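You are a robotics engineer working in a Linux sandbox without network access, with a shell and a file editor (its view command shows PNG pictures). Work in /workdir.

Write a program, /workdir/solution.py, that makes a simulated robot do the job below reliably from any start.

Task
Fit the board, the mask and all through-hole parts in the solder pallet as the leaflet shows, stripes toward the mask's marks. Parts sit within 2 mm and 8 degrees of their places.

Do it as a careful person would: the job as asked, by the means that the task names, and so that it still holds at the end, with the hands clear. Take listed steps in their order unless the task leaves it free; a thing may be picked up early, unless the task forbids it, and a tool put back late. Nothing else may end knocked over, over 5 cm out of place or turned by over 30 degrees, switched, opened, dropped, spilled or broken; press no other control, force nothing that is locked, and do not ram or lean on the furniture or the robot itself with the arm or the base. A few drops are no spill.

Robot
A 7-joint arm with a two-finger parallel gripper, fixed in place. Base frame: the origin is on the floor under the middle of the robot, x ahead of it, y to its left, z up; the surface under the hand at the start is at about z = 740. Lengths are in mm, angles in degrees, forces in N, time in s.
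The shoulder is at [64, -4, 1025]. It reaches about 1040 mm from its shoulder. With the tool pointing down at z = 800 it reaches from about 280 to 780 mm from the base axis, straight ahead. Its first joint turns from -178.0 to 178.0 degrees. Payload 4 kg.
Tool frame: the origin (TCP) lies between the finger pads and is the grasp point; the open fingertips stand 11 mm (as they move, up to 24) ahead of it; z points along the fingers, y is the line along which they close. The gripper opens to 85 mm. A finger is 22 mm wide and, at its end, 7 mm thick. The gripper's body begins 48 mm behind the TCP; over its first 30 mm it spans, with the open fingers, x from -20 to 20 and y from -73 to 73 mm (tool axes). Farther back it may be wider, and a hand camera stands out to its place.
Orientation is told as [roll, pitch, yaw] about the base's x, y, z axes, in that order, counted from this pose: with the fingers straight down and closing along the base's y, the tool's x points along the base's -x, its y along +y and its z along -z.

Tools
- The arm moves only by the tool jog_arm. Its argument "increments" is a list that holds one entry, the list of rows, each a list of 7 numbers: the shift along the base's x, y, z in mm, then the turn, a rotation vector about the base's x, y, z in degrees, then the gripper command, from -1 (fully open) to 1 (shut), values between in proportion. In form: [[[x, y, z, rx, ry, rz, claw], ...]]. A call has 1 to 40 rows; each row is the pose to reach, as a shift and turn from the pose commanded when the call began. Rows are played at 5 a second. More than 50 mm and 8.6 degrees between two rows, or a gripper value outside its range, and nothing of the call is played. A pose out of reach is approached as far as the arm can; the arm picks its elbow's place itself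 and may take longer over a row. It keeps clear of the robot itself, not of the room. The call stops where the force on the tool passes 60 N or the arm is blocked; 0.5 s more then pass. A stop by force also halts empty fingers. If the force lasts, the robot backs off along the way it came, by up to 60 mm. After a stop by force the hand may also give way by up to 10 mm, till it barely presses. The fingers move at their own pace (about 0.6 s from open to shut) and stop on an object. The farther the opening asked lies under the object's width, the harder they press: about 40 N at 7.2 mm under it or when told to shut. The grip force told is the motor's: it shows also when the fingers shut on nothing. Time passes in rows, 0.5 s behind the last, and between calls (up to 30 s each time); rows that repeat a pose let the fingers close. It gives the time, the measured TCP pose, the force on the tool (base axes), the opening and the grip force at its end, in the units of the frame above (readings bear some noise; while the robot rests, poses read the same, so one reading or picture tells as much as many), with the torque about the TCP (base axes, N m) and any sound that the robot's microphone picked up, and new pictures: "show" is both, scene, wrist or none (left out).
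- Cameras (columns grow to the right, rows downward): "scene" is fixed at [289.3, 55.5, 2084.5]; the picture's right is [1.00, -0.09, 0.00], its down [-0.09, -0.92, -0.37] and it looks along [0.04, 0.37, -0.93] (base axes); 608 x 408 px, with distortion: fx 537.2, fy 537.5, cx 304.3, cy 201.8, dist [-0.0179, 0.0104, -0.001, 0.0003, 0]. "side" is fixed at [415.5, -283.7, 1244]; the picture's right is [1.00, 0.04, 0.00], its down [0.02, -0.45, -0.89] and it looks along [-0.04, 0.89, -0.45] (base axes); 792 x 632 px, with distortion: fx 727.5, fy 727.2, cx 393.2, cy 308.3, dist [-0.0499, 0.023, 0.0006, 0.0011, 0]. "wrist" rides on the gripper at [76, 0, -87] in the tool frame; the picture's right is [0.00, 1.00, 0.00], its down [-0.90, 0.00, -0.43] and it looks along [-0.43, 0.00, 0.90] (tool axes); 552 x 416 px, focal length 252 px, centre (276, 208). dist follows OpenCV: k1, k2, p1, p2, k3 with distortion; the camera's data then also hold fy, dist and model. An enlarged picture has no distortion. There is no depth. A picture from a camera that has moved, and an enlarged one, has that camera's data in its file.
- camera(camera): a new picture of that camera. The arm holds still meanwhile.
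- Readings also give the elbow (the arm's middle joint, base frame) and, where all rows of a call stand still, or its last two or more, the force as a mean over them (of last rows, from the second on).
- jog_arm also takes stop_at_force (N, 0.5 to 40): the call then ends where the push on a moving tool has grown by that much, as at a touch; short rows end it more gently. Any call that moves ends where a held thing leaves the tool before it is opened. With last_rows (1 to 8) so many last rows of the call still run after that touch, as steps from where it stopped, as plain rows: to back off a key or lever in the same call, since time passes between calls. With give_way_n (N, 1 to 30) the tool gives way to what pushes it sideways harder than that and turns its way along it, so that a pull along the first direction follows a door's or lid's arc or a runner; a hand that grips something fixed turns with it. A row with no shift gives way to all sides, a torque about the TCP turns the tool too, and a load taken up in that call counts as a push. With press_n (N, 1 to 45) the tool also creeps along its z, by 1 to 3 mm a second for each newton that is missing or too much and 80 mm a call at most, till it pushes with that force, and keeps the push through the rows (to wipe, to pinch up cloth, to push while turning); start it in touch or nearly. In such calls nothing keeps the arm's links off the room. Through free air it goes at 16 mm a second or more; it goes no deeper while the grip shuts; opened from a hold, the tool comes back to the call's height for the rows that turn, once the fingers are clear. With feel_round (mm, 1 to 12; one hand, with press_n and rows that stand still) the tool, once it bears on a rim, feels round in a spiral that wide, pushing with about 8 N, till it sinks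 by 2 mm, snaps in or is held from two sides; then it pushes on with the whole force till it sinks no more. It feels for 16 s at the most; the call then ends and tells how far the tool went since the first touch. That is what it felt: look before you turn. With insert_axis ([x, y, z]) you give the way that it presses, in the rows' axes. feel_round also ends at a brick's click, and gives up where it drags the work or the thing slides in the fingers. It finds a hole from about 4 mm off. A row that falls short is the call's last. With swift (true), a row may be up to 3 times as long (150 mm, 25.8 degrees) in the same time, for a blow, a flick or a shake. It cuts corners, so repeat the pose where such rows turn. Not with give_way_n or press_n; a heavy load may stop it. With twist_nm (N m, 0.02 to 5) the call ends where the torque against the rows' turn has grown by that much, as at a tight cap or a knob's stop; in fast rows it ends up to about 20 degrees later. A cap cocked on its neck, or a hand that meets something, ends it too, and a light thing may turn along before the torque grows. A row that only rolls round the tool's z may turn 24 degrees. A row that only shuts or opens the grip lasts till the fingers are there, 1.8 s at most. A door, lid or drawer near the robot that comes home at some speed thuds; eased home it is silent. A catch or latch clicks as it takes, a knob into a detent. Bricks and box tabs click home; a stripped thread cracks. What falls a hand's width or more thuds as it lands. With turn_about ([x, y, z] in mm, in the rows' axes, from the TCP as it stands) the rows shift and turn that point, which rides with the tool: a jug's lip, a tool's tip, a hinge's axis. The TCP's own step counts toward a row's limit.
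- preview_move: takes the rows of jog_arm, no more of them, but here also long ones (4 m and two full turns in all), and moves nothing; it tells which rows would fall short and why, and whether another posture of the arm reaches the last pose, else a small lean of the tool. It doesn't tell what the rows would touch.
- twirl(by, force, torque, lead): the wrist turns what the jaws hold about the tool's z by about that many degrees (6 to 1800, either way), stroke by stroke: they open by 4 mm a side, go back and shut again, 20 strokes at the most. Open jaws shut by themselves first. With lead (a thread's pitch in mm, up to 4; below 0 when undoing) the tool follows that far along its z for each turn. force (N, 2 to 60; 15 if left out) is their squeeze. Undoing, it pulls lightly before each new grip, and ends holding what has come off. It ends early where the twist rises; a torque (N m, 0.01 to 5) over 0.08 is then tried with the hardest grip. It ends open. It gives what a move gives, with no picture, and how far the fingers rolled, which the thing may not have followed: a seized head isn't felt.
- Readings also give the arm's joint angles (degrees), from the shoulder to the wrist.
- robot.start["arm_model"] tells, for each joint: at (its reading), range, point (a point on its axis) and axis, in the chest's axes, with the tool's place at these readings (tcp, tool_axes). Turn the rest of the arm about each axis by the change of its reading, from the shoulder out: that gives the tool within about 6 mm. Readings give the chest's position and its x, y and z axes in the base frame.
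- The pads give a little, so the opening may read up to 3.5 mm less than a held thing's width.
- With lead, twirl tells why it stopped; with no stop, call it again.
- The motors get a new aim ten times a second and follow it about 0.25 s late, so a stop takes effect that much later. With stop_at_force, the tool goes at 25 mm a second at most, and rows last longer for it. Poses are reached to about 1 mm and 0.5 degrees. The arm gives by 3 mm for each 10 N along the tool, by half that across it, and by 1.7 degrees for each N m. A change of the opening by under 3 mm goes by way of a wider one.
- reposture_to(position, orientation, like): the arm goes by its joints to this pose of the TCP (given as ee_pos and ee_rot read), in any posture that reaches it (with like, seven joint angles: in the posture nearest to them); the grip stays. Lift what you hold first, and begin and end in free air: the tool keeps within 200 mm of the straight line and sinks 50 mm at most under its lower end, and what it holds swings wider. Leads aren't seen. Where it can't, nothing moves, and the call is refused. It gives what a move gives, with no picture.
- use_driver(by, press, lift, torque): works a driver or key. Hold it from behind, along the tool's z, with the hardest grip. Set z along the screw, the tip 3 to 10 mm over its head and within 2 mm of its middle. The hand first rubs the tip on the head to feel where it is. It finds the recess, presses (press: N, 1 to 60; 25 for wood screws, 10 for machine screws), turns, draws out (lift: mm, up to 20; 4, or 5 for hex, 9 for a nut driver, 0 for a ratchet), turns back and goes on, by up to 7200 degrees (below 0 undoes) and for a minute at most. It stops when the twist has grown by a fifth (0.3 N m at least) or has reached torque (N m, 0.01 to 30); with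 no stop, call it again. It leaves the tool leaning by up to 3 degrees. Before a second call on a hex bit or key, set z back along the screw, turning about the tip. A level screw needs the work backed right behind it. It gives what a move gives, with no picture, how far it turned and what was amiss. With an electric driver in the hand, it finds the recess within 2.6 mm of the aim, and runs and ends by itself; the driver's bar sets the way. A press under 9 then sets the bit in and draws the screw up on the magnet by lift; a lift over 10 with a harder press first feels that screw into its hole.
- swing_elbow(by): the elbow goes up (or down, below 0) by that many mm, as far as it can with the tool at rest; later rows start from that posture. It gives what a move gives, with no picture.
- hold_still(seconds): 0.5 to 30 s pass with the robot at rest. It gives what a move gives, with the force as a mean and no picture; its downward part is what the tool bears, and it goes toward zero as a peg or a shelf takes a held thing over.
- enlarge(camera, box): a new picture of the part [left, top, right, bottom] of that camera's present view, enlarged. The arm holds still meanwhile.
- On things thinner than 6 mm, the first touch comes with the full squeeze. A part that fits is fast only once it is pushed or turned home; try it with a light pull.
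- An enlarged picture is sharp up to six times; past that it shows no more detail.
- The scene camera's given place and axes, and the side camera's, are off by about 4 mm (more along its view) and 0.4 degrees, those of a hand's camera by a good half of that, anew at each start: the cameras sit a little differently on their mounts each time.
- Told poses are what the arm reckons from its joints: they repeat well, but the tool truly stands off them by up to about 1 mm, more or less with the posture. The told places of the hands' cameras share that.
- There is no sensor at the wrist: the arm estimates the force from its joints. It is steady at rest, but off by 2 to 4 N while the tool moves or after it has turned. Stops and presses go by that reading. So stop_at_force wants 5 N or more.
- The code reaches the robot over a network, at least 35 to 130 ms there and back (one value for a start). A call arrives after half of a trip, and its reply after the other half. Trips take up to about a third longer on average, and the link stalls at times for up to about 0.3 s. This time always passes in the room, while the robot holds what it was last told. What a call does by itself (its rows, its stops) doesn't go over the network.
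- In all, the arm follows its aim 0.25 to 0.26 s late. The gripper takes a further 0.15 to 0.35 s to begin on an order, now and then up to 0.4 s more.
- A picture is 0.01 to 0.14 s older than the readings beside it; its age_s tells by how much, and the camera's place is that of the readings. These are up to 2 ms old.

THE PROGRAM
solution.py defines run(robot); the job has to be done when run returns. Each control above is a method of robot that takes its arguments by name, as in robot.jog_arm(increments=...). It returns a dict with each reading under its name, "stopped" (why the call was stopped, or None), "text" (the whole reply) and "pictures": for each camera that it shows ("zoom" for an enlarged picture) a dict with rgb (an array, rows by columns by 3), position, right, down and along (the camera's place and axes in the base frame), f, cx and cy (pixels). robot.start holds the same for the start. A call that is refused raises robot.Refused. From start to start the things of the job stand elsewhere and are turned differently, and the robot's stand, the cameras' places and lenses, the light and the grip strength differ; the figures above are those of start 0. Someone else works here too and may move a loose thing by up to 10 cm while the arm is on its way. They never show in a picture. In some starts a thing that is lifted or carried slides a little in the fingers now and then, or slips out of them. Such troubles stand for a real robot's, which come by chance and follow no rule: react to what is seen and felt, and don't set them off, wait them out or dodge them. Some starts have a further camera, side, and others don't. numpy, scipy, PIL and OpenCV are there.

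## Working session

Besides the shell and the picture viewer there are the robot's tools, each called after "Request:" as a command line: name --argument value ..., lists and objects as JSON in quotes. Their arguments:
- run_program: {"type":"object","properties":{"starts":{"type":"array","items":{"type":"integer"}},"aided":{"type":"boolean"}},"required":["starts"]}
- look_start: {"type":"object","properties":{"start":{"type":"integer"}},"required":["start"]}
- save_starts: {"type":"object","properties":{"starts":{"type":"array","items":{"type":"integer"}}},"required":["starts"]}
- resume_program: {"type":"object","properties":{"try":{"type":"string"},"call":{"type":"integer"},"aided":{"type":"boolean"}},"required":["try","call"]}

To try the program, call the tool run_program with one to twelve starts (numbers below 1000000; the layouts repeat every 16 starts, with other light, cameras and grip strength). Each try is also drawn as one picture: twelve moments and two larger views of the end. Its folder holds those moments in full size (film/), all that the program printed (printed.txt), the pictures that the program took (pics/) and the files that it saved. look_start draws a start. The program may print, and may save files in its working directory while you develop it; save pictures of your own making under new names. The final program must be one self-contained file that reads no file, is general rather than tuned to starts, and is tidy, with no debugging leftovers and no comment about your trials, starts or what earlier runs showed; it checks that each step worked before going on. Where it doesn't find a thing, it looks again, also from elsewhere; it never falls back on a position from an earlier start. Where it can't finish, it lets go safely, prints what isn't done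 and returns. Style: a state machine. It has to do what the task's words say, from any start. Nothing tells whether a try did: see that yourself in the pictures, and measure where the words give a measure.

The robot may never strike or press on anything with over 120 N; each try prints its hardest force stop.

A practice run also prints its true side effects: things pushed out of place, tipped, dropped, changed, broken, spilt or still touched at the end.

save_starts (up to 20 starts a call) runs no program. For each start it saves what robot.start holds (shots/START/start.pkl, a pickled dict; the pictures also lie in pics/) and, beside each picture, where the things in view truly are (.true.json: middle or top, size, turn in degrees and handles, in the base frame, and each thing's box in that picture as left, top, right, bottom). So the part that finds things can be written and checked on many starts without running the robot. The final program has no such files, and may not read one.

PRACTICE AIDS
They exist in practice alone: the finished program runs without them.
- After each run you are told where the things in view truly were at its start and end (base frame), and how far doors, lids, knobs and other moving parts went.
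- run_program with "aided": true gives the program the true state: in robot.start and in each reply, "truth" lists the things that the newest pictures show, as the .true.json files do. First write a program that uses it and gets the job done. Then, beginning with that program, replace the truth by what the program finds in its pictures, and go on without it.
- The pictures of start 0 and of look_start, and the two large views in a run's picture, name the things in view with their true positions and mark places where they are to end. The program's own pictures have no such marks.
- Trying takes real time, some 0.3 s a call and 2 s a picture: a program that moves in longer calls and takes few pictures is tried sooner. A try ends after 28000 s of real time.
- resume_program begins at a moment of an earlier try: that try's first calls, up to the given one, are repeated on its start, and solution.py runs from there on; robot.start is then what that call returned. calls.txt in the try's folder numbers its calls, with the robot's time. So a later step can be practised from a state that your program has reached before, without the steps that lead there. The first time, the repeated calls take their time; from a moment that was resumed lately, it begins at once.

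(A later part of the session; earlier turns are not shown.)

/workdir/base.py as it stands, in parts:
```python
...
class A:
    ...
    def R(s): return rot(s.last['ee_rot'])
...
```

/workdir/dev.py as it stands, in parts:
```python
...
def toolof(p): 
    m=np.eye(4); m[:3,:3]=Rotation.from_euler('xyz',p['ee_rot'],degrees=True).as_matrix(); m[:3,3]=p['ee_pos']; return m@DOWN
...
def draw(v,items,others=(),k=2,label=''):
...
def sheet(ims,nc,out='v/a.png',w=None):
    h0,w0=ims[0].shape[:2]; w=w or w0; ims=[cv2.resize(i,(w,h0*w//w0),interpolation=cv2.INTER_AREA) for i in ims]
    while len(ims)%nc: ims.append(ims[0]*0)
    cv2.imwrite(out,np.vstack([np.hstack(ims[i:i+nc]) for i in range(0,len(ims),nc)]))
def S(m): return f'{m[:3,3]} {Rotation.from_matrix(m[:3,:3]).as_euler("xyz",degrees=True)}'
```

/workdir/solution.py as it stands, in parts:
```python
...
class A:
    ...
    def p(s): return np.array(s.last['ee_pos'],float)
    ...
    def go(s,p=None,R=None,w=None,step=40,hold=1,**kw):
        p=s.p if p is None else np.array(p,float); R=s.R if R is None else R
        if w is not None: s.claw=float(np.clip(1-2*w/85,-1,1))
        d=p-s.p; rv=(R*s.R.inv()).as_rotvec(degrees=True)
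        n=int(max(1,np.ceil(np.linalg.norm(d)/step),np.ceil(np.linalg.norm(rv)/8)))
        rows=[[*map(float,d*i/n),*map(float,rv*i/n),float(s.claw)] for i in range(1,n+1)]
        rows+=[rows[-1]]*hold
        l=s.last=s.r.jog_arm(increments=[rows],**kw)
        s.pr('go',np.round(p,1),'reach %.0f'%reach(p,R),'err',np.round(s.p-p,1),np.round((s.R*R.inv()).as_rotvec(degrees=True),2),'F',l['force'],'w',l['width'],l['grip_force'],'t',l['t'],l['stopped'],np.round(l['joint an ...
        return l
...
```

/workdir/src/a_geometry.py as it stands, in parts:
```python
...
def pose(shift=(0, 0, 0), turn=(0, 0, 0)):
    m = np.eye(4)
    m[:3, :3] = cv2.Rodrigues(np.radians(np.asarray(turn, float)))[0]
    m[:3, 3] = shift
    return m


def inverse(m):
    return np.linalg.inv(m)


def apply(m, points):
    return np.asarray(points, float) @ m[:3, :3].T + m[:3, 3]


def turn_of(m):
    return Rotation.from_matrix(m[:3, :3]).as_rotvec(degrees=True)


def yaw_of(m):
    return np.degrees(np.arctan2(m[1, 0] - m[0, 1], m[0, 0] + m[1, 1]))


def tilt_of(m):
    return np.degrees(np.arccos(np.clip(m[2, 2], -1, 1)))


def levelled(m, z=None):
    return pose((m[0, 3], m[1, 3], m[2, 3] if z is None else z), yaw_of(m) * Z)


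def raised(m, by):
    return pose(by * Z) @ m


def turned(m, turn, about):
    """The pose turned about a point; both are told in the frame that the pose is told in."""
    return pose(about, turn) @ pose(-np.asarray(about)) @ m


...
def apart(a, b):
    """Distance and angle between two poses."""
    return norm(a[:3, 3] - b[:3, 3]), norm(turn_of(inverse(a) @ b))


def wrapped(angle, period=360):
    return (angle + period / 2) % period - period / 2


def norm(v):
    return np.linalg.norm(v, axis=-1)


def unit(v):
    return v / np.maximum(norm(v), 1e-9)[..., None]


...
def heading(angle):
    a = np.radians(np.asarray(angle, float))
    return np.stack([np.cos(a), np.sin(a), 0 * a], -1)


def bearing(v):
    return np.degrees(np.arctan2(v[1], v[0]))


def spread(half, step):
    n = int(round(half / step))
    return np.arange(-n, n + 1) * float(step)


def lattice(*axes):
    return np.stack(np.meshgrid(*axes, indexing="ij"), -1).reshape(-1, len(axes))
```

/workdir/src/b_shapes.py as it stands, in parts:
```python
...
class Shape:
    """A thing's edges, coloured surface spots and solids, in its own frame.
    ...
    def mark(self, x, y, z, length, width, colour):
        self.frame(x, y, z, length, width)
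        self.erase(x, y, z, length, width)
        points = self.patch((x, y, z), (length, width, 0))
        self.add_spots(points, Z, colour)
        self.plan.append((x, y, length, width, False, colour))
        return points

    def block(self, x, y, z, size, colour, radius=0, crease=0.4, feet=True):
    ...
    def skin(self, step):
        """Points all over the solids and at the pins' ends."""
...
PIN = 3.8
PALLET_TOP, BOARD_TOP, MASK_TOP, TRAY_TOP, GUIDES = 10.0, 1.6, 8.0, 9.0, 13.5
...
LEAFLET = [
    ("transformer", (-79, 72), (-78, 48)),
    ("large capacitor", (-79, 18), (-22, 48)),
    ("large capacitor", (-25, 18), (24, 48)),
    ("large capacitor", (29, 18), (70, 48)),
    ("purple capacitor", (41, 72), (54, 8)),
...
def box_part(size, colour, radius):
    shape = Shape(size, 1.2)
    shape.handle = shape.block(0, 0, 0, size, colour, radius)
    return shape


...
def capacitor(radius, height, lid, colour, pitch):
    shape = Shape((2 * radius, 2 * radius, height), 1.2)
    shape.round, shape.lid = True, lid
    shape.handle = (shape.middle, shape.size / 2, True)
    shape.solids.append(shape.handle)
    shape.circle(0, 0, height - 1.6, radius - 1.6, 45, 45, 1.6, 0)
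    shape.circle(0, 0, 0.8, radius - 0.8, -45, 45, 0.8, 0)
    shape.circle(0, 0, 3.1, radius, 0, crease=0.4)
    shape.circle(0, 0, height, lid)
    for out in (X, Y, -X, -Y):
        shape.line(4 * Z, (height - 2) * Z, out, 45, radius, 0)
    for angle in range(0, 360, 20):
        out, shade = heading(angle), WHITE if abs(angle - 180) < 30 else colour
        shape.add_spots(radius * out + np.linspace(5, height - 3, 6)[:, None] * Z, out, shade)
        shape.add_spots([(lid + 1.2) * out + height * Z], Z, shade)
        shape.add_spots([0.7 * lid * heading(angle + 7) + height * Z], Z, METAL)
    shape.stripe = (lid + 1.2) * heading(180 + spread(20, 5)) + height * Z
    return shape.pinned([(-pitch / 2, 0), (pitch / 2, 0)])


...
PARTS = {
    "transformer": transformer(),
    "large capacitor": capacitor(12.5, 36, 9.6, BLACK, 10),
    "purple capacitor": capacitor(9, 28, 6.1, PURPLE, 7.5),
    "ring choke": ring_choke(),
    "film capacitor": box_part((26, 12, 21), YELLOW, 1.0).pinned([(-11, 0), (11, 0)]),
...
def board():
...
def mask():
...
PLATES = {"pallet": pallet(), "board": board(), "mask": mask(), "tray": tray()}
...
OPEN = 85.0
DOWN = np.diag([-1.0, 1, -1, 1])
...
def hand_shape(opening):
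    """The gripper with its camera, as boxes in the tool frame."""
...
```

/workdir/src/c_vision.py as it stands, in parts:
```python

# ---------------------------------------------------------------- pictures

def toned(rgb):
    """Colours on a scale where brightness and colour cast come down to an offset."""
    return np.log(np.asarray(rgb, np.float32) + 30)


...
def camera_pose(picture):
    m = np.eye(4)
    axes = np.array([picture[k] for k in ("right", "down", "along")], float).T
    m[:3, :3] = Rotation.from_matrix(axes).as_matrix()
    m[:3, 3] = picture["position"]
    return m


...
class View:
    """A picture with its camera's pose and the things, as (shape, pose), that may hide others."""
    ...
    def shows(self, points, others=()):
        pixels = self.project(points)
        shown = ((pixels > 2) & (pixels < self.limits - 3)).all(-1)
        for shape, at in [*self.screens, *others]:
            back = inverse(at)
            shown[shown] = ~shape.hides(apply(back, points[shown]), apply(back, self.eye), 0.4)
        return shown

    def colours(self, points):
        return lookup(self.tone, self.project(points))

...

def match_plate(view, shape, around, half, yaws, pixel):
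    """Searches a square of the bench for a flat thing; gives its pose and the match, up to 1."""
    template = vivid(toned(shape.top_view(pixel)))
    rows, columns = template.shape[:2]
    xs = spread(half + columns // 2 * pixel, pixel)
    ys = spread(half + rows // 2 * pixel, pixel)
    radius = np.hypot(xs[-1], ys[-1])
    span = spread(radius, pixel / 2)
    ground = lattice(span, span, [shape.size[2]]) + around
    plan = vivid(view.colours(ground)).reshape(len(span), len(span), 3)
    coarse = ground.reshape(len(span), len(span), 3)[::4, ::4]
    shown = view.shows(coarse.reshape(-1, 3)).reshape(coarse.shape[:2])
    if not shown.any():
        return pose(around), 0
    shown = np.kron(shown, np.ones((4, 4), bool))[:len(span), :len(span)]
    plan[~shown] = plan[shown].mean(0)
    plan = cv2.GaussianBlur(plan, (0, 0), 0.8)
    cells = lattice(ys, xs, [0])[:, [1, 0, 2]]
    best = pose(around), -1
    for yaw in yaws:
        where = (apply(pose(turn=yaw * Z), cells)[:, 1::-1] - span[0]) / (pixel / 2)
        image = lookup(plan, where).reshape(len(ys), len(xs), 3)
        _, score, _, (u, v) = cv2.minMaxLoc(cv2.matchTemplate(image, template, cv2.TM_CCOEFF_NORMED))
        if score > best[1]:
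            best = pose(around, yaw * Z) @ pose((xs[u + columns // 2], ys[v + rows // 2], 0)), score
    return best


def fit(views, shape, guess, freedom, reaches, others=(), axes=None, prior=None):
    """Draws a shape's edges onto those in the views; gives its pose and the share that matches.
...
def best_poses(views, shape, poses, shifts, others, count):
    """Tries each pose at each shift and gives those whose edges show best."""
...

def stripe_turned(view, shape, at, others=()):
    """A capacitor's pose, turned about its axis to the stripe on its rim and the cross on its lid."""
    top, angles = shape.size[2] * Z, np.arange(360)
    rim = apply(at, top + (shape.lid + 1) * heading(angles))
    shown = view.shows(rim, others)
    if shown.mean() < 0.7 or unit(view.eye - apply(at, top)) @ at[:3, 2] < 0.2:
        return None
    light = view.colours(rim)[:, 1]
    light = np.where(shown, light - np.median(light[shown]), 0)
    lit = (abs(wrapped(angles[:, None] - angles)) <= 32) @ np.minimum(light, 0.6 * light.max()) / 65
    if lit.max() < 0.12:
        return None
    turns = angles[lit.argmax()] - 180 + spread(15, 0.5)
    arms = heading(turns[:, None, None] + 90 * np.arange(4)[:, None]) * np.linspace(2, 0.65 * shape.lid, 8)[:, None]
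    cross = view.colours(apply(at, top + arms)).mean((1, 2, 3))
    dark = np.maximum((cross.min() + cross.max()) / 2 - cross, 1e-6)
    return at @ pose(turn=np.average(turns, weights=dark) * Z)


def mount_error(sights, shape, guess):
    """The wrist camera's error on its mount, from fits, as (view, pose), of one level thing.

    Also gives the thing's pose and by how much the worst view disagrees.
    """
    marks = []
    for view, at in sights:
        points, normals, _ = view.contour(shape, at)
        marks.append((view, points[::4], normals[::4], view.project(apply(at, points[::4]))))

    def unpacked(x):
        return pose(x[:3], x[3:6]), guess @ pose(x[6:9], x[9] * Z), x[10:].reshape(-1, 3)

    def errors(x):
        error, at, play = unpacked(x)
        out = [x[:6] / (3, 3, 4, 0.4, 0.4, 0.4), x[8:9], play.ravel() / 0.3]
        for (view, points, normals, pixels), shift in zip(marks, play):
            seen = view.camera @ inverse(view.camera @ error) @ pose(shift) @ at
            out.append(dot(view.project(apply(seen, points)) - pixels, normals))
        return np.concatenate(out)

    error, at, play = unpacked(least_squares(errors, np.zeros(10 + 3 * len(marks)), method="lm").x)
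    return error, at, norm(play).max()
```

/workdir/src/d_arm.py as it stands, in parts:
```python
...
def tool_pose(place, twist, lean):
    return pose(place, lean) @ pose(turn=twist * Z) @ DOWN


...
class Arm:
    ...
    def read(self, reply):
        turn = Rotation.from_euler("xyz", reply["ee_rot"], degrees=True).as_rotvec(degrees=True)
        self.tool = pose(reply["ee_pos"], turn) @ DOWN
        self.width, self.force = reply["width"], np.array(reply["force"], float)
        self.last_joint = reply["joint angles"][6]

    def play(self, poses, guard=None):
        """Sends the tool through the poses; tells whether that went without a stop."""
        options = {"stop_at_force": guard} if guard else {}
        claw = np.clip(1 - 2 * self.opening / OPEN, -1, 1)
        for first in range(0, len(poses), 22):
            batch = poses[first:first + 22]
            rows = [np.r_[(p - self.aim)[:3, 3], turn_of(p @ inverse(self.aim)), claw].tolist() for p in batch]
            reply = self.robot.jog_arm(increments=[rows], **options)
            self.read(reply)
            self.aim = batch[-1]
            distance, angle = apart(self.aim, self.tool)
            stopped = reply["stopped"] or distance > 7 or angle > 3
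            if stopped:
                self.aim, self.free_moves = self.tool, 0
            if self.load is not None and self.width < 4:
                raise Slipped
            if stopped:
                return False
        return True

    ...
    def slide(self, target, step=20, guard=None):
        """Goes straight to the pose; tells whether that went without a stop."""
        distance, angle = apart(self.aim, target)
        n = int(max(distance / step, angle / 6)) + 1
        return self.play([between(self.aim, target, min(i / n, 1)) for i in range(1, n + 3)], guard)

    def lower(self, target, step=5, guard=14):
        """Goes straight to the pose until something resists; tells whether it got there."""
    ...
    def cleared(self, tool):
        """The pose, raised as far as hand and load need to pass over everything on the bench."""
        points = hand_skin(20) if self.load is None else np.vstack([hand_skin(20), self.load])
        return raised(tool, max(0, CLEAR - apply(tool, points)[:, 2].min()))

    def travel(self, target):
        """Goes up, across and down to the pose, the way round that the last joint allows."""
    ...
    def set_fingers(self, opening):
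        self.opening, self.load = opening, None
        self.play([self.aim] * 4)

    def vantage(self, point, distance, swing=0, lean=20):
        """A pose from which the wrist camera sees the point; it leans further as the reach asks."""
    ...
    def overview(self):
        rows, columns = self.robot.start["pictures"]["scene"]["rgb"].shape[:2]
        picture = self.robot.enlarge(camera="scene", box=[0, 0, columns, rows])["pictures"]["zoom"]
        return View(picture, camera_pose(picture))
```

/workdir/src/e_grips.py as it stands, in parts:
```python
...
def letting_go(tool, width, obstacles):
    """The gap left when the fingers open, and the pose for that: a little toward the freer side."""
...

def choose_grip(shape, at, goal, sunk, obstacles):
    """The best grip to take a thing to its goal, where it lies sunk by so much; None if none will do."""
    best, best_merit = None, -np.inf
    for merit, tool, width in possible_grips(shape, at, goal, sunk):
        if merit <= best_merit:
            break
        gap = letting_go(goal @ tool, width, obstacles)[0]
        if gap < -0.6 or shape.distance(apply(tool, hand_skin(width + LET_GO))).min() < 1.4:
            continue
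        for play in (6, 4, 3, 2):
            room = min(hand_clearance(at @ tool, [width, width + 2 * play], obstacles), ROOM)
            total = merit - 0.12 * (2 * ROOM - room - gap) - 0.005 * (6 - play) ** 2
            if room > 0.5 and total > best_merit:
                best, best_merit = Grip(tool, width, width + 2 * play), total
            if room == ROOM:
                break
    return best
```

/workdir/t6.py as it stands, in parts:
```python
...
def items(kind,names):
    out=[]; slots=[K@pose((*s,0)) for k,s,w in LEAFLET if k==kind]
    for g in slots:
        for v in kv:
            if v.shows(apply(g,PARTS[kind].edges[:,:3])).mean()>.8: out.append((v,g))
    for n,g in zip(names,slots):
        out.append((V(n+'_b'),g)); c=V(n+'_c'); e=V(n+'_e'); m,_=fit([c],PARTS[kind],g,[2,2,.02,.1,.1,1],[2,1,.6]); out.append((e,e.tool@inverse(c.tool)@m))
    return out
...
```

```bash
cd /workdir && python3 - <<'E'
s=open('src/b_shapes.py').read()
s=s.replace('''        self.plan.append((x, y, length, width, False, colour))
        return points
''','''        self.plan.append((x, y, length, width, False, colour))
        return points, colour
''')
s=s.replace("    shape.stripe = (lid + 1.2) * heading(180 + spread(20, 5)) + height * Z\n","")
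s=s.replace('''    shape = Shape(size, 1.2)
    shape.handle''','''    shape = Shape(size, 1.2)
    shape.colour = colour
    shape.handle''')
open('src/b_shapes.py','w').write(s)
s=open('src/c_vision.py').read()
s=s.replace("def stripe_turned(view","def can_turned(view")
s=s.replace('''def mount_error(''','''def stripe_turned(view, shape, at, others=()):
    """A part's pose, turned to where its stripe shows; None if the stripe doesn't show."""
    if shape.round:
        return can_turned(view, shape, at, others)
    if shape.stripe is None:
        return at
    points, colour = shape.stripe
    flipped = at @ pose(turn=180 * Z)
    shown = view.shows(apply(at, points), others) & view.shows(apply(flipped, points), others)
    if not shown.any() or unit(view.eye - apply(at, points[0])) @ at[:3, 2] < 0.2:
        return None
    seen = (view.colours(apply(at, points[shown])) - view.colours(apply(flipped, points[shown]))).mean(0)
    expected = toned(colour) - toned(shape.colour)
    match = seen @ expected / (expected @ expected)
    return at if match > 0.1 else flipped if match < -0.1 else None


def mount_error(''')
open('src/c_vision.py','w').write(s)
E
cat > src/f_bench.py <<'E'


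# ---------------------------------------------------------------- where the things are

FLAT, LOOSE = (3, 3, 0.1, 0.03, 0.03, 3), (3, 3, 3, 2, 2, 3)
COARSE, FINE = (5, 3, 2, 1.3, 0.9, 0.7), (1.8, 1.2, 0.8, 0.6)
MATCH = 0.5


@dataclass(eq=False)
class Thing:
    """seat is its place in the pallet's frame, slot that in the tray's, at its last known pose."""
    name: str
    shape: Shape
    seat: np.ndarray = None
    slot: np.ndarray = None
    at: np.ndarray = None
    fitted: bool = False
    in_tray: bool = False

    @property
    def middle(self):
        return apply(self.at, self.shape.middle)

    @property
    def is_part(self):
        return self.slot is not None


def farthest_shift(shape, a, b):
    corners = shape.middle + lattice(*[(-0.5, 0.5)] * 3) * shape.size
    return norm(apply(a, corners) - apply(b, corners)).max()


class Bench:
    """Finds the things and keeps track of them."""

    def __init__(self, arm):
        self.arm = arm
        floor = PALLET_TOP + BOARD_TOP
        self.pallet = Thing("pallet", PLATES["pallet"], np.eye(4), fitted=True)
        self.board = Thing("board", PLATES["board"], pose(PALLET_TOP * Z))
        self.mask = Thing("mask", PLATES["mask"], pose(floor * Z))
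        self.tray = Thing("tray", PLATES["tray"])
        self.parts = [Thing(kind, PARTS[kind], pose((*window, floor)), pose((*slot, TRAY_TOP)), in_tray=True)
                      for kind, slot, window in LEAFLET]
        self.plates = [self.pallet, self.board, self.mask, self.tray]
        self.things = self.plates + self.parts

    def besides(self, *left_out):
        return [(t.shape, t.at) for t in self.things if t.at is not None and t not in left_out]

    def note(self, plate, at):
        """Takes a plate's new pose, and with it that of all that sits with it."""
        move = np.eye(4) if plate.at is None else at @ inverse(plate.at)
        for thing in self.things:
            if plate.fitted and thing.fitted and thing is not plate:
                thing.at = move @ thing.at
            if plate is self.tray and thing.in_tray:
                thing.at = at @ thing.slot
        plate.at = at

    def spot(self, plate, view):
        around = np.r_[self.centre_of(view), BENCH_HEIGHT]
        at, score = match_plate(view, plate.shape, around, 650, range(0, 360, 8), 8)
        return at if score > 0.55 else None

    @staticmethod
    def centre_of(view):
        along = view.camera[:3, 2]
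        return (view.eye + along * (BENCH_HEIGHT - view.eye[2]) / along[2])[:2]

    def sightings(self, plate):
        """Rough poses of a plate: the last one known, then those seen with the arm in other places."""
        if plate.at is not None:
            yield plate.at
        for direction in (10, 80, 45):
            self.arm.travel(tool_pose(430 * heading(direction) + 1000 * Z, direction - 180, 45 * heading(direction - 90)))
            for look in (self.arm.overview, self.arm.look):
                at = self.spot(plate, look())
                if at is not None:
                    yield at

    def view_of(self, at, distance=225):
        swing = wrapped(yaw_of(at) + 90 - bearing(at[:3, 3] - SHOULDER), 180)
        self.arm.travel(self.arm.vantage(at[:3, 3], distance, swing))
        return self.arm.look()

    def recognise(self, plate, view, rough, flips=(0, 180), left_out=None):
        """A plate's pose within a hand's width of a rough one, or None."""
        others = self.besides(plate, left_out)
        options = []
        for flip in flips:
            at, score = match_plate(view, plate.shape, rough[:3, 3], 130, yaw_of(rough) + flip + spread(45, 5), 4)
            at, score = match_plate(view, plate.shape, at[:3, 3], 10, yaw_of(at) + spread(4, 1), 2)
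            at, share = fit([view], plate.shape, at, LOOSE, COARSE, others)
            options.append((share + score, share, at))
        _, share, at = max(options, key=lambda option: option[0])
        return at if share > MATCH else None

    def locate_plate(self, plate):
        for rough in self.sightings(plate):
            for _ in range(3):
                view = self.view_of(rough)
                at = self.recognise(plate, view, rough)
                if at is None:
                    break
                if apart(at, rough)[0] < 30:
                    self.note(plate, self.steadied(plate, view, at))
                    return True
                rough = levelled(at, rough[2, 3])
        return False

    def steadied(self, plate, view, at):
        """The pose fitted again as a level one, unless the plate clearly lies aslant."""
        if tilt_of(at) > 1.5:
            return at
        return fit([view], plate.shape, levelled(at), (3, 3, 3, 0.01, 0.01, 3), FINE, self.besides(plate))[0]

    def calibrate(self):
        """Measures how the wrist camera sits, by looking at the pallet from all round."""
        arm, pallet, sights = self.arm, self.pallet, []
        for swing, lean in ((0, 0), (110, 0), (45, 35), (-45, 35), (-110, 0)):
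            arm.travel(arm.vantage(pallet.middle, 225, swing, lean))
            view = arm.look()
            at = self.recognise(pallet, view, pallet.at, (0,))
            if at is None or apart(at, pallet.at)[0] > 20:
                return False
            sights.append((view, at))
        error, at, misfit = mount_error(sights, pallet.shape, levelled(pallet.at, BENCH_HEIGHT))
        if misfit > 1.2:
            return False
        arm.mount_error = arm.mount_error @ error
        self.note(pallet, at)
        return True

    def track_pallet(self, view, held=None):
        """Takes the pallet's pose anew from a view; tells whether it was seen."""
        guide = self.mask if self.mask.fitted else self.pallet
        others = self.besides(guide, held)
        at, share = fit([view], guide.shape, guide.at, FLAT, COARSE[1:], others)
        if share < MATCH:
            at = self.recognise(guide, view, guide.at, (0,), held)
            if at is None:
                return False
            at, share = fit([view], guide.shape, levelled(at, guide.at[2, 3]), FLAT, FINE, others)
        self.note(guide, levelled(at))
        return share > MATCH

    def confirm(self, thing):
        """Takes the pose of a resting thing anew from where the arm is; tells whether it is still there."""
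        shape, others = thing.shape, self.besides(thing)
        view = self.arm.look(thing.middle if thing.is_part else None)
        at, share = fit([view], shape, thing.at, (3, 3, 0.1, 0.1, 0.1, 4), COARSE[1:], others)
        if share < MATCH:
            return False
        striped = stripe_turned(view, shape, at, others)
        thing.at = at if striped is None else striped
        return True

    def in_hand(self, thing, wide, expected):
        """The pose of the held thing, which may have slid between the pads; None if it doesn't show."""
        shape, tool = thing.shape, self.arm.tool
        pivot = apply(expected, shape.handle[0])
        close = self.arm.look(pivot) if thing.is_part else wide
        angles = spread(40, 4) if thing.is_part else spread(15, 1)
        poses = [turned(expected, angle * tool[:3, 1], pivot) for angle in angles]
        shifts = lattice(spread(9, 0.9), [0], spread(11, 0.9)) @ tool[:3, :3].T
        fits = [fit([close], shape, start, (3, 1, 3, 0.5, 5, 0.5), FINE, axes=tool)
                for start in [expected] + best_poses([wide], shape, poses, shifts, (), 3)]
        at, share = max(fits, key=lambda result: result[1])
        unslid, unslid_share = fit([close], shape, expected, (0.1, 1, 0.1, 0.3, 0.3, 0.5), FINE, axes=tool)
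        if unslid_share > share - 0.06:
            at, share = unslid, unslid_share
        if share < MATCH:
            return None
        striped = stripe_turned(close, shape, at)
        return at if striped is None else striped

    def sits(self, part, views):
        """Whether the views show a part down in its window with its stripe the right way."""
        seat, others = self.mask.at @ inverse(self.mask.seat) @ part.seat, self.besides(part)
        fits = [fit(views, part.shape, raised(seat, lift), (0.1, 0.1, 3, 0.5, 0.5, 3), FINE, others)
                for lift in (0, PIN)]
        at, share = max(fits, key=lambda result: result[1])
        striped = [m for m in (stripe_turned(view, part.shape, at, others) for view in views) if m is not None]
        if share < MATCH or not striped:
            return False
        distance, angle = apart(striped[0], seat)
        return distance < 2 and angle < 8
E
cat > src/g_job.py <<'E'


# ---------------------------------------------------------------- the state machine

ATTEMPTS = 8


class Job:
    """Each state is a method that does one step, checks it and returns the next state."""

    def __init__(self, robot):
        self.robot = robot
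        self.arm = Arm(robot)
        self.bench = Bench(self.arm)
        self.steps = [self.bench.board, self.bench.mask, *self.bench.parts]
        self.attempts = dict.fromkeys([None, *self.steps], 0)
        self.thing = self.grip = self.held = None

    def run(self):
        state = self.survey
        while state:
            try:
                state = state()
            except Slipped:
                state = self.after_slip
            except (Blocked, self.robot.Refused):
                state = self.give_up

    def may_try(self):
        self.attempts[self.thing] += 1
        return self.attempts[self.thing] <= ATTEMPTS

    def goal(self):
        return self.bench.pallet.at @ self.thing.seat

    def hold(self, at):
        self.held = inverse(self.arm.tool) @ at
        self.arm.load = apply(self.held, self.thing.shape.skin(8))

    def tool_for(self, at):
        return at @ inverse(self.held)

    def survey(self):
        view = self.arm.overview()
        for plate in self.bench.plates:
            at = self.bench.spot(plate, view)
            if at is not None:
                self.bench.note(plate, at)
        return self.calibrate

    def calibrate(self):
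        bench = self.bench
        if not self.may_try() or not bench.locate_plate(bench.pallet):
            return self.give_up
        if not bench.calibrate():
            return self.calibrate
        return self.choose if bench.locate_plate(bench.tray) else self.give_up

    def choose(self):
        self.thing = next((t for t in self.steps if not t.fitted and self.attempts[t] < ATTEMPTS), None)
        if self.thing is None:
            return self.inspect
        if self.thing.is_part and not (self.bench.mask.fitted and self.bench.board.fitted):
            return self.give_up
        return self.approach if self.thing.in_tray else self.locate

    def locate(self):
        if self.thing.is_part:
            return self.search
        self.arm.travel(self.arm.cleared(self.arm.aim))
        self.arm.opening = OPEN
        return self.approach if self.bench.locate_plate(self.thing) else self.search

    def search(self):
        self.attempts[self.thing] = ATTEMPTS
        return self.choose

    def approach(self):
        arm, bench, thing = self.arm, self.bench, self.thing
        if not self.may_try():
            return self.choose
        self.grip = choose_grip(thing.shape, thing.at, self.goal(), MASK_TOP * thing.is_part, bench.besides(thing))
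        if self.grip is None:
            return self.locate
        arm.opening = self.grip.opening
        arm.travel(arm.cleared(thing.at @ self.grip.tool))
        return self.grasp if bench.confirm(thing) else self.locate

    def grasp(self):
        arm, thing, grip = self.arm, self.thing, self.grip
        if not arm.lower(thing.at @ grip.tool) or not self.bench.confirm(thing):
            return self.locate
        distance, angle = apart(arm.tool, thing.at @ grip.tool)
        if distance > 1.5 or angle > 2:
            arm.lower(thing.at @ grip.tool)
        at = thing.at
        arm.set_fingers(0)
        if abs(arm.width - grip.width) > 4:
            arm.set_fingers(grip.opening)
            return self.locate
        self.hold(at)
        thing.in_tray = False
        return self.carry

    def carry(self):
        arm, goal = self.arm, self.goal()
        if not self.thing.is_part:
            goal = pose(-65 * unit(self.tool_for(goal)[:3, 0] * (1, 1, 0))) @ goal
        arm.slide(raised(arm.aim, 8), 4)
        arm.travel(arm.cleared(self.tool_for(goal)))
        return self.align

    def align(self):
        arm, bench, thing = self.arm, self.bench, self.thing
        view = arm.look()
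        at = bench.in_hand(thing, view, arm.tool @ self.held)
        if at is None:
            return self.give_up
        self.hold(at)
        view.screens.append((thing.shape, at))
        aimed = self.goal()
        if not bench.track_pallet(view, thing):
            return self.give_up
        return self.carry if apart(aimed, self.goal())[0] > 8 else self.insert

    def height_left(self):
        return (self.arm.tool @ self.held)[2, 3] - self.goal()[2, 3]

    def insert(self):
        arm, seated = self.arm, self.tool_for(self.goal())
        arm.travel(arm.cleared(seated))
        if arm.lower(raised(seated, 15)):
            arm.lower(raised(seated, -2), 2, 18)
        if self.height_left() < 1.8:
            return self.release
        return self.carry if self.may_try() else self.give_up

    def release(self):
        arm, thing = self.arm, self.thing
        width = round(arm.width)
        thing.at = self.goal()
        _, tool = letting_go(arm.tool, width, self.bench.besides(thing))
        arm.slide(arm.tool)
        arm.opening, arm.load = width + LET_GO, None
        arm.play([arm.aim] * 2 + [tool] * 2)
        arm.slide(arm.cleared(raised(tool, 20)), 8)
        return self.verify

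    def verify(self):
        arm, bench, thing = self.arm, self.bench, self.thing
        if thing.is_part:
            view = arm.look()
            thing.fitted = bench.track_pallet(view) and bench.sits(thing, [view])
        else:
            arm.opening = OPEN
            view = bench.view_of(bench.pallet.at)
            if bench.track_pallet(view):
                at, share = fit([view], thing.shape, self.goal(), LOOSE, COARSE, bench.besides(thing))
                thing.fitted = share > MATCH and farthest_shift(thing.shape, at, self.goal()) < 2.2
        thing.at = self.goal()
        return self.choose

    def after_slip(self):
        self.thing.at = levelled(self.arm.tool @ self.held, BENCH_HEIGHT)
        self.arm.load = None
        self.arm.travel(self.arm.cleared(raised(self.arm.aim, 20)))
        return self.locate

    def inspect(self):
        self.arm.opening = OPEN
        self.bench.view_of(self.bench.pallet.at)
        return self.give_up

    def give_up(self):
        undone = [thing.name for thing in self.steps if not thing.fitted]
        print("Not fitted: " + ", ".join(undone) if undone else "All is fitted.")


def run(robot):
    Job(robot).run()
E
cat > src/z_dev.py <<'E'


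# ---- development wrapper (not part of the final program)
import pickle as _pk, time as _tm, traceback as _tb
np.set_printoptions(suppress=True, precision=2, linewidth=200)
_G = dict(n=0, t=0, log=None, rec=[], job=None, fits=[])
def _S(m): return 'None' if m is None else f'{m[:3,3]} {Rotation.from_matrix(m[:3,:3]).as_euler("xyz",degrees=True)}'
def _log(*a): print(f"{_G['n']:3d}", *a, file=_G['log'], flush=True)
def _name(shape): return next((k for k, v in {**PARTS, **PLATES}.items() if v is shape), '?')
def _fmt(r):
    if isinstance(r, np.ndarray) and r.shape == (4, 4): return _S(r)
    if isinstance(r, (tuple, list)): return '(' + ', '.join(_fmt(x) for x in r[:4]) + ')'
    if isinstance(r, float): return f'{r:.2f}'
    if isinstance(r, Grip): return f'Grip {_S(r.tool @ DOWN)} {r.width} {r.opening}'
    if isinstance(r, Shape): return _name(r)
    if isinstance(r, Thing): return r.name
    if callable(r): return r.__name__
    return str(r)[:80]
class _Robot:
    def __init__(s, r): s._r = r; s.start = r.start; s.Refused = r.Refused; s._keep('start', {}, r.start)
    def _keep(s, k, kw, r):
        d = dict(r); d['pictures'] = {c: {a: b for a, b in p.items() if a != 'rgb'} for c, p in (r.get('pictures') or {}).items()}; _G['rec'].append((k, kw, d))
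    def __getattr__(s, k):
        def f(**kw):
            _G['n'] += 1
            try: r = getattr(s._r, k)(**kw)
            except s.Refused as e:
                _G['rec'].append((k, kw, str(e))); _log('  REFUSED', k, e); print('REFUSED', _G['n'], e); raise
            s._keep(k, kw, r)
            if 'ee_pos' in r:
                _G['t'] = r['t']; rows = kw.get('increments', [[[0]*7]])[0]
                _log('     ', k[:3], len(rows), np.round(rows[-1], 1), kw.get('stop_at_force', ''), '->', r['ee_pos'], r['ee_rot'], 'F', r['force'], 'w', r['width'], 'j7', round(r['joint angles'][6]), 't', r['t'], r['stopped'] or '', r.get('sound') or '')
                extra = {a: b for a, b in r.items() if a not in s.start and not a.startswith('joints allow')}
                if r['stopped'] or extra: _log('  !!', r['stopped'], extra)
            return r
        return f
def _wrap(owner, name, indent='    '):
    g = owner if isinstance(owner, dict) else None
    f = g[name] if g else getattr(owner, name)
    def w(*a, **k):
        t0 = _tm.process_time(); r = f(*a, **k)
        extra = ''
        if name == 'fit': extra = 'd ' + _S(inverse(a[2]) @ r[0]); _G.get('keep') and _G['fits'].append((_G['n'], a[0], a[1], r[0], r[1], a[5] if len(a) > 5 else ()))
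        if name == 'in_hand' and r is not None:
            T = a[0].arm.tool; c = a[1].shape.handle[0]; extra = f'slid {(apply(r, c) - apply(a[3], c)) @ T[:3, :3]} {turn_of(r @ inverse(a[3])) @ T[:3, :3]}'
        _log(indent, name, *[_fmt(x) for x in a if isinstance(x, (Shape, Thing))], '=', _fmt(r), extra, f'{_tm.process_time() - t0:.1f}s' if _tm.process_time() - t0 > .5 else '')
        return r
    w.__name__ = name
    if g: g[name] = w
    else: setattr(owner, name, w)
def _state(name):
    f = getattr(Job, name)
    def w(self):
        _G['job'] = self
        _log('==', name.upper(), self.thing and f'{self.steps.index(self.thing)} {self.thing.name}', 't', _G['t'])
        _G.setdefault('trail', []).append((name, self.thing and self.steps.index(self.thing), _G['n']))
        if name in _HOOKS: _HOOKS[name](self)
        return f(self)
    w.__name__ = name
    setattr(Job, name, w)
def _pictures(job):
    arm = job.arm; arm.travel(arm.cleared(arm.aim)); arm.opening = OPEN
    for swing, lean, d in ((0, 20, 260), (80, 0, 200), (-80, 0, 200)):
        arm.travel(arm.vantage(job.thing.middle, d, swing, lean)); arm.look()
    arm.overview()
_HOOKS = {'search': _pictures} if not hasattr(Bench, 'locate_part') else {}
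for _n in ('fit', 'match_plate', 'mount_error', 'choose_grip', 'stripe_turned'): _wrap(globals(), _n)
for _n in 'locate_plate calibrate track_pallet confirm in_hand sits locate_part identify'.split():
    if hasattr(Bench, _n): _wrap(Bench, _n, '  ')
_wrap(Job, 'height_left', '  ')
for _n in 'survey calibrate choose locate search approach grasp carry align insert coax release verify after_slip inspect give_up finish back_off set_down plan'.split():
    if hasattr(Job, _n): _state(_n)
_run = run
def run(robot, log='log.txt'):
    _G['log'] = open(log, 'w'); t0 = _tm.time()
    try: _run(_Robot(robot))
    except Exception:
        print(_tb.format_exc()[-900:]); _log(_tb.format_exc())
    if log == 'log.txt': _pk.dump(_G['rec'], open('rec.pkl', 'wb'))
    by = {}
    for n, i, c in _G['trail']:
        if n != 'choose': by.setdefault(i, []).append(n)
    for i, v in by.items():
        if i is not None and ' '.join(x for x in v if x != 'plan').replace('locate approach', 'approach', int(i < 2)) != 'approach grasp carry align insert release verify': print(i, ' '.join(x[:5] for x in v)[:400])
    print('calls', _G['n'], 't', _G['t'], 'real', round(_tm.time() - t0), 'cpu', round(_tm.process_time()))
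E
cat > build.sh <<'E'
#!/bin/bash
cd /workdir
if [ "$1" = final ]; then cat src/[a-y]_*.py > solution.py; else cat src/[a-z]_*.py > solution.py; fi
python3 -c "import ast;ast.parse(open('solution.py').read())" && python3 -B -c "import solution" && wc -l solution.py
E
chmod +x build.sh; ./build.sh
```

```text
1416 solution.py
```

Request:
run_program --starts '[1]' --aided true

```text
start 1: the program ran to its end; ended at 193 s after 87 calls; force stops 0; side effects: none; picture: runs/006_start1/film.png
truly, at the start (base frame, mm): black solder pallet middle [357.0, 650.0, 751.0], turned -50.0 degrees; green power board middle [33.0, 735.0, 754.0], turned -43.0 degrees; beige placing mask middle [167.0, 874.0, 754.0], turned -40.0 degrees; blue transformer middle [572.0, 454.0, 762.0], turned -69.0 degrees; large black capacitor middle [521.0, 435.0, 765.0], turned -69.0 degrees; large black capacitor middle [541.0, 384.0, 765.0], turned -69.0 degrees; large black capacitor middle [560.0, 334.0, 765.0], turned -69.0 degrees; purple capacitor middle [615.0, 342.0, 761.0], turned -69.0 degrees; purple capacitor middle [630.0, 303.0, 761.0], turned -69.0 degrees; upright ring choke middle [596.0, 391.0, 764.0], turned -69.0 degrees; yellow film capacitor middle [579.0, 285.0, 758.0], turned -69.0 degrees; yellow film capacitor middle [540.0, 270.0, 758.0], turned -69.0 degrees; black power relay middle [482.0, 420.0, 758.0], turned -69.0 degrees; black power relay middle [501.0, 369.0, 758.0], turned -69.0 degrees; black power relay middle [521.0, 319.0, 758.0], turned -69.0 degrees; grey screw terminal middle [445.0, 405.0, 757.0], turned -69.0 degrees
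truly, at the end (base frame, mm): black solder pallet middle [357.0, 650.0, 751.0], turned -50.0 degrees; green power board middle [33.0, 735.0, 754.0], turned -43.0 degrees; beige placing mask middle [167.0, 874.0, 754.0], turned -40.0 degrees; blue transformer middle [572.0, 454.0, 762.0], turned -69.0 degrees; large black capacitor middle [521.0, 435.0, 765.0], turned -69.0 degrees; large black capacitor middle [541.0, 384.0, 765.0], turned -69.0 degrees; large black capacitor middle [560.0, 334.0, 765.0], turned -69.0 degrees; purple capacitor middle [615.0, 342.0, 761.0], turned -69.0 degrees; purple capacitor middle [630.0, 303.0, 761.0], turned -69.0 degrees; upright ring choke middle [596.0, 391.0, 764.0], turned -69.0 degrees; yellow film capacitor middle [579.0, 285.0, 758.0], turned -69.0 degrees; yellow film capacitor middle [540.0, 270.0, 758.0], turned -69.0 degrees; black power relay middle [482.0, 420.0, 758.0], turned -69.0 degrees; black power relay middle [501.0, 369.0, 758.0], turned -69.0 degrees; black power relay middle [521.0, 319.0, 758.0], turned -69.0 degrees; grey screw terminal middle [445.0, 405.0, 757.0], turned -69.0 degrees
Not fitted: board, mask, transformer, large capacitor, large capacitor, large capacitor, purple capacitor, purple capacitor, ring choke, film capacitor, film capacitor, relay, relay, relay, screw terminal, screw terminal, screw terminal
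calls 87 t 192.7 real 156 cpu 11
```

```bash
cd /workdir && wc -l src/*.py; head -50 runs/006_start1/log.txt | cut -c1-230; grep mount_error runs/006_start1/log.txt
```

```text
  101 src/a_geometry.py
  348 src/b_shapes.py
  255 src/c_vision.py
  160 src/d_arm.py
   97 src/e_grips.py
  190 src/f_bench.py
  180 src/g_job.py
   85 src/z_dev.py
 1416 total
  0 == SURVEY None t 0
  1      match_plate pallet = ([356.93 655.94 740.  ] [  0.   0. -48.], 0.61)  
  1      match_plate board = ([-60.6  825.79 740.  ] [  0.   0. -40.], 0.28)  
  1      match_plate mask = ([161.85 879.32 740.  ] [  0.   0. -40.], 0.84)  
  1      match_plate tray = ([530.89 354.04 740.  ] [  0.   0. -72.], 0.87)  
  1 == CALIBRATE None t 0
  2       jog 22 [  86.7  188.3 -154.5   17.2   12.9 -120.6   -1. ]  -> [320.2, 585.0, 878.0] [-2.2, 17.4, -122.3] F [3.0, -1.7, 3.8] w 85.2 j7 10 t 5.9  
  3       jog 9 [ 11.6  25.2 -20.7   4.3   3.8 -15.4  -1. ]  -> [331.5, 610.2, 857.5] [-8.2, 18.2, -139.3] F [2.4, -0.9, 3.9] w 85.2 j7 -2 t 8.3  
  3   !! None {'mean force': [2.93, -1.31, 3.59]}
  4      match_plate pallet = ([353.96 653.26 740.  ] [  0.   0. -48.], 0.53)  
  4      match_plate pallet = ([353.96 653.26 740.  ] [  0.   0. -50.], 0.51)  
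  4      fit pallet = ([358.04 653.68 736.13] [  0.1    0.29 -49.5 ], 0.48) d [ 2.3   3.39 -3.87] [0.1  0.29 0.5 ] 
  4      match_plate pallet = ([356.93 655.94 740.  ] [  0.   0. 132.], 0.55)  
  4      match_plate pallet = ([355.4  654.66 740.  ] [  0.   0. 130.], 0.54)  
  4      fit pallet = ([357.86 653.7  736.23] [ -0.13  -0.18 130.49], 0.54) d [-2.31 -1.27 -3.77] [-0.13 -0.18  0.49] 
  4      fit pallet = ([357.74 653.88 736.33] [ -0.    -0.   130.45], 0.54) d [ 0.21 -0.03  0.1 ] [-0.   -0.   -0.04] 
  4    locate_plate pallet = True  
  5       jog 9 [ 17.1  24.8  10.8 -15.5   1.5  23.   -1. ]  -> [348.6, 635.2, 868.4] [-0.2, 5.0, -114.7] F [2.2, -0.6, 4.0] w 85.2 j7 9 t 11.1  
  5   !! None {'mean force': [2.62, -0.4, 4.32]}
  6      match_plate pallet = ([360.79 656.47 736.33] [  0.     0.   130.45], 0.56)  
  6      match_plate pallet = ([357.97 656.7  736.33] [  0.     0.   130.45], 0.54)  
  6      fit pallet = ([359.32 653.58 736.87] [ -0.04  -0.24 130.46], 0.56) d [-3.25  1.    0.54] [-0.04 -0.24  0.01] 
  7       jog 22 [  9.7  -2.9  -0.1  -2.8 -14.4 108.6  -1. ]  -> [357.7, 633.0, 868.5] [9.6, -3.1, -5.1] F [-0.6, 3.1, 1.5] w 85.2 j7 112 t 16.3  
  8       jog 4 [ 0.1 -0.  -0.  -0.  -0.1  0.6 -1. ]  -> [358.2, 632.7, 868.4] [9.6, -3.5, -4.8] F [1.0, 1.0, 0.6] w 85.2 j7 112 t 17.7  
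  8   !! None {'mean force': [0.56, 1.24, 0.78]}
  9      match_plate pallet = ([358.19 659.52 736.33] [  0.     0.   130.45], 0.51)  
  9      match_plate pallet = ([358.37 662.34 736.33] [  0.     0.   131.45], 0.48)  
  9      fit pallet = ([360.3  661.33 738.09] [ -0.31   0.15 130.37], 0.53) d [-2.04 -0.78  1.76] [-0.31  0.15 -1.07] 
 10       jog 17 [-27.6 -53.7 -26.1  30.6  13.6 -60.5  -1. ]  -> [330.8, 578.4, 842.4] [26.5, 23.7, -63.6] F [2.0, 0.1, 3.1] w 85.2 j7 72 t 22.0  
 10   !! None {'mean force': [2.38, 0.34, 3.48]}
 11      match_plate pallet = ([355.15 656.92 736.33] [  0.     0.   130.45], 0.49)  
 11      match_plate pallet = ([356.65 658.25 736.33] [  0.     0.   131.45], 0.47)  
 11      fit pallet = ([358.2  663.96 732.66] [  0.35   3.61 129.73], 0.31) d [ 3.26 -4.94 -3.67] [ 0.35  3.61 -1.72] 
 11    calibrate = False  0.5s
 11 == CALIBRATE None t 22.0
 12       jog 18 [  1.1  29.9  11.7   1.6  35.  -62.4  -1. ]  -> [331.2, 608.3, 853.8] [-8.7, 18.3, -140.7] F [2.2, -1.1, 3.1] w 85.2 j7 4 t 26.4  
 12   !! None {'mean force': [2.4, -1.72, 3.45]}
 13      match_plate pallet = ([365.53 644.75 736.33] [  0.     0.   130.45], 0.55)  
 13      match_plate pallet = ([368.35 644.52 736.33] [  0.     0.   130.45], 0.53)  
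 13      fit pallet = ([367.87 645.59 735.6 ] [  2.84  -1.4  131.04], 0.30) d [ 1.12 -0.33 -0.73] [ 2.84 -1.4   0.6 ] 
 13      match_plate pallet = ([355.15 656.92 736.33] [  0.     0.   -49.55], 0.51)  
 13      match_plate pallet = ([352.33 657.2  736.33] [  0.     0.   -50.55], 0.48)  
 13      fit pallet = ([353.5  657.5  736.34] [  1.79  -2.98 -51.02], 0.42) d [0.5  1.09 0.  ] [ 1.79 -2.98 -0.47] 
 14       jog 22 [  91.8 -533.7  146.     4.4  -27.9  -33.1   -1. ]  -> [423.2, 75.2, 999.7] [0.1, 44.8, -169.9] F [3.7, -1.0, 4.5] w 85.2 j7 -89 t 34.1  
 14   !! None {'mean force': [3.8, -0.71, 4.51]}
 15      match_plate pallet = ([356.93 655.94 740.  ] [  0.   0. -48.], 0.77)  
 16       jog 22 [ -92.1  535.5 -142.3   -5.    27.6   34.4   -1. ]  -> [330.9, 610.5, 857.7] [-8.4, 18.3, -139.3] F [3.1, -0.4, 3.5] w 85.2 j7 -40 t 39.4  
 16   !! None {'mean force': [2.74, -0.78, 3.01]}
 17      match_plate pallet = ([353.96 653.26 740.  ] [  0.   0. -48.], 0.54)  
 17      match_plate pallet = ([355.49 654.55 740.  ] [  0.   0. -50.], 0.52)  
```

```bash
cd /workdir && cat >> dev.py <<'E'

import os,re
from PIL import Image
class Run:
    def __init__(s,d):
        s.d=glob.glob(f'/workdir/runs/{d:03d}_*')[0] if isinstance(d,int) else d; s.rec=pickle.load(open(s.d+'/rec.pkl','rb')); s.log=open(s.d+'/log.txt').read().split('\n')
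        s.he=np.eye(4)
        for l in s.log:
            if 'mount_error' in l: last=s.pose(l)
            if 'calibrate = True' in l: s.he=s.he@last
    @staticmethod
    def pose(l,k=0):
        g=re.findall(r'\[([^\]]*)\]',l); m=np.eye(4); m[:3,3]=[float(x) for x in g[2*k].split()]; m[:3,:3]=Rotation.from_euler('xyz',[float(x) for x in g[2*k+1].split()],degrees=True).as_matrix(); return m
    def reply(s,n):
        r=s.rec[n][2]
        if isinstance(r,str): return r
        r=dict(r); r['pictures']={c:dict(p,rgb=np.array(Image.open(f'{s.d}/pics/{n:03d}_{c}.png').convert('RGB'))) for c,p in r['pictures'].items()}; return r
    def view(s,n,he=None):
        p=next(iter(s.reply(n)['pictures'].values())); last=next(r for k,kw,r in s.rec[n::-1] if 'ee_pos' in r)
        if s.rec[n][1].get('camera')=='scene': return View(p,camera_pose(p))
        v=View(p,camera_pose(p)@(s.he if he is None else he),[(hand_shape(round(last['width']+1)),toolof(last))]); v.tool=toolof(last); return v
    def fits(s,n):
        out=[]
        for l in s.log:
            m=re.match(r'\s*(\d+)\s+fit (.*?) = ',l)
            if m and int(m[1])==n: out.append(({**PARTS,**PLATES}[m[2]],s.pose(l)))
        return out
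E
cat > sh.py <<'E'
from dev import *
# sh.py ncols width run:n[:fitindex] ...
ims=[];R={}
for a in sys.argv[3:]:
    p=[int(x) for x in a.split(':')]; r=R.setdefault(p[0],None) or Run(p[0]); R[p[0]]=r
    im=draw(r.view(p[1]),[r.fits(p[1])[i] for i in p[2:]],label=a); ims.append(cv2.resize(im,(1104,832)))
sheet(ims,int(sys.argv[1]),w=int(sys.argv[2]))
E
python3 sh.py 3 660 6:4:0 6:4:1 6:11:0
```

```text
Traceback (most recent call last):
  File "/workdir/sh.py", line 6, in <module>
    im=draw(r.view(p[1]),[r.fits(p[1])[i] for i in p[2:]],label=a); ims.append(cv2.resize(im,(1104,832)))
            ~~~~~~^^^^^^
  File "/workdir/dev.py", line 42, in view
    p=next(iter(s.reply(n)['pictures'].values())); last=next(r for k,kw,r in s.rec[n::-1] if 'ee_pos' in r)
                ~~~~~~~^^^
  File "/workdir/dev.py", line 40, in reply
    r=dict(r); r['pictures']={c:dict(p,rgb=np.array(Image.open(f'{s.d}/pics/{n:03d}_{c}.png').convert('RGB'))) for c,p in r['pictures'].items()}; return r
                                                    ~~~~~~~~~~^^^^^^^^^^^^^^^^^^^^^^^^^^^^^^^
FileNotFoundError: [Errno 2] No such file or directory: '/workdir/runs/006_start1/pics/004_wrist.png'
```

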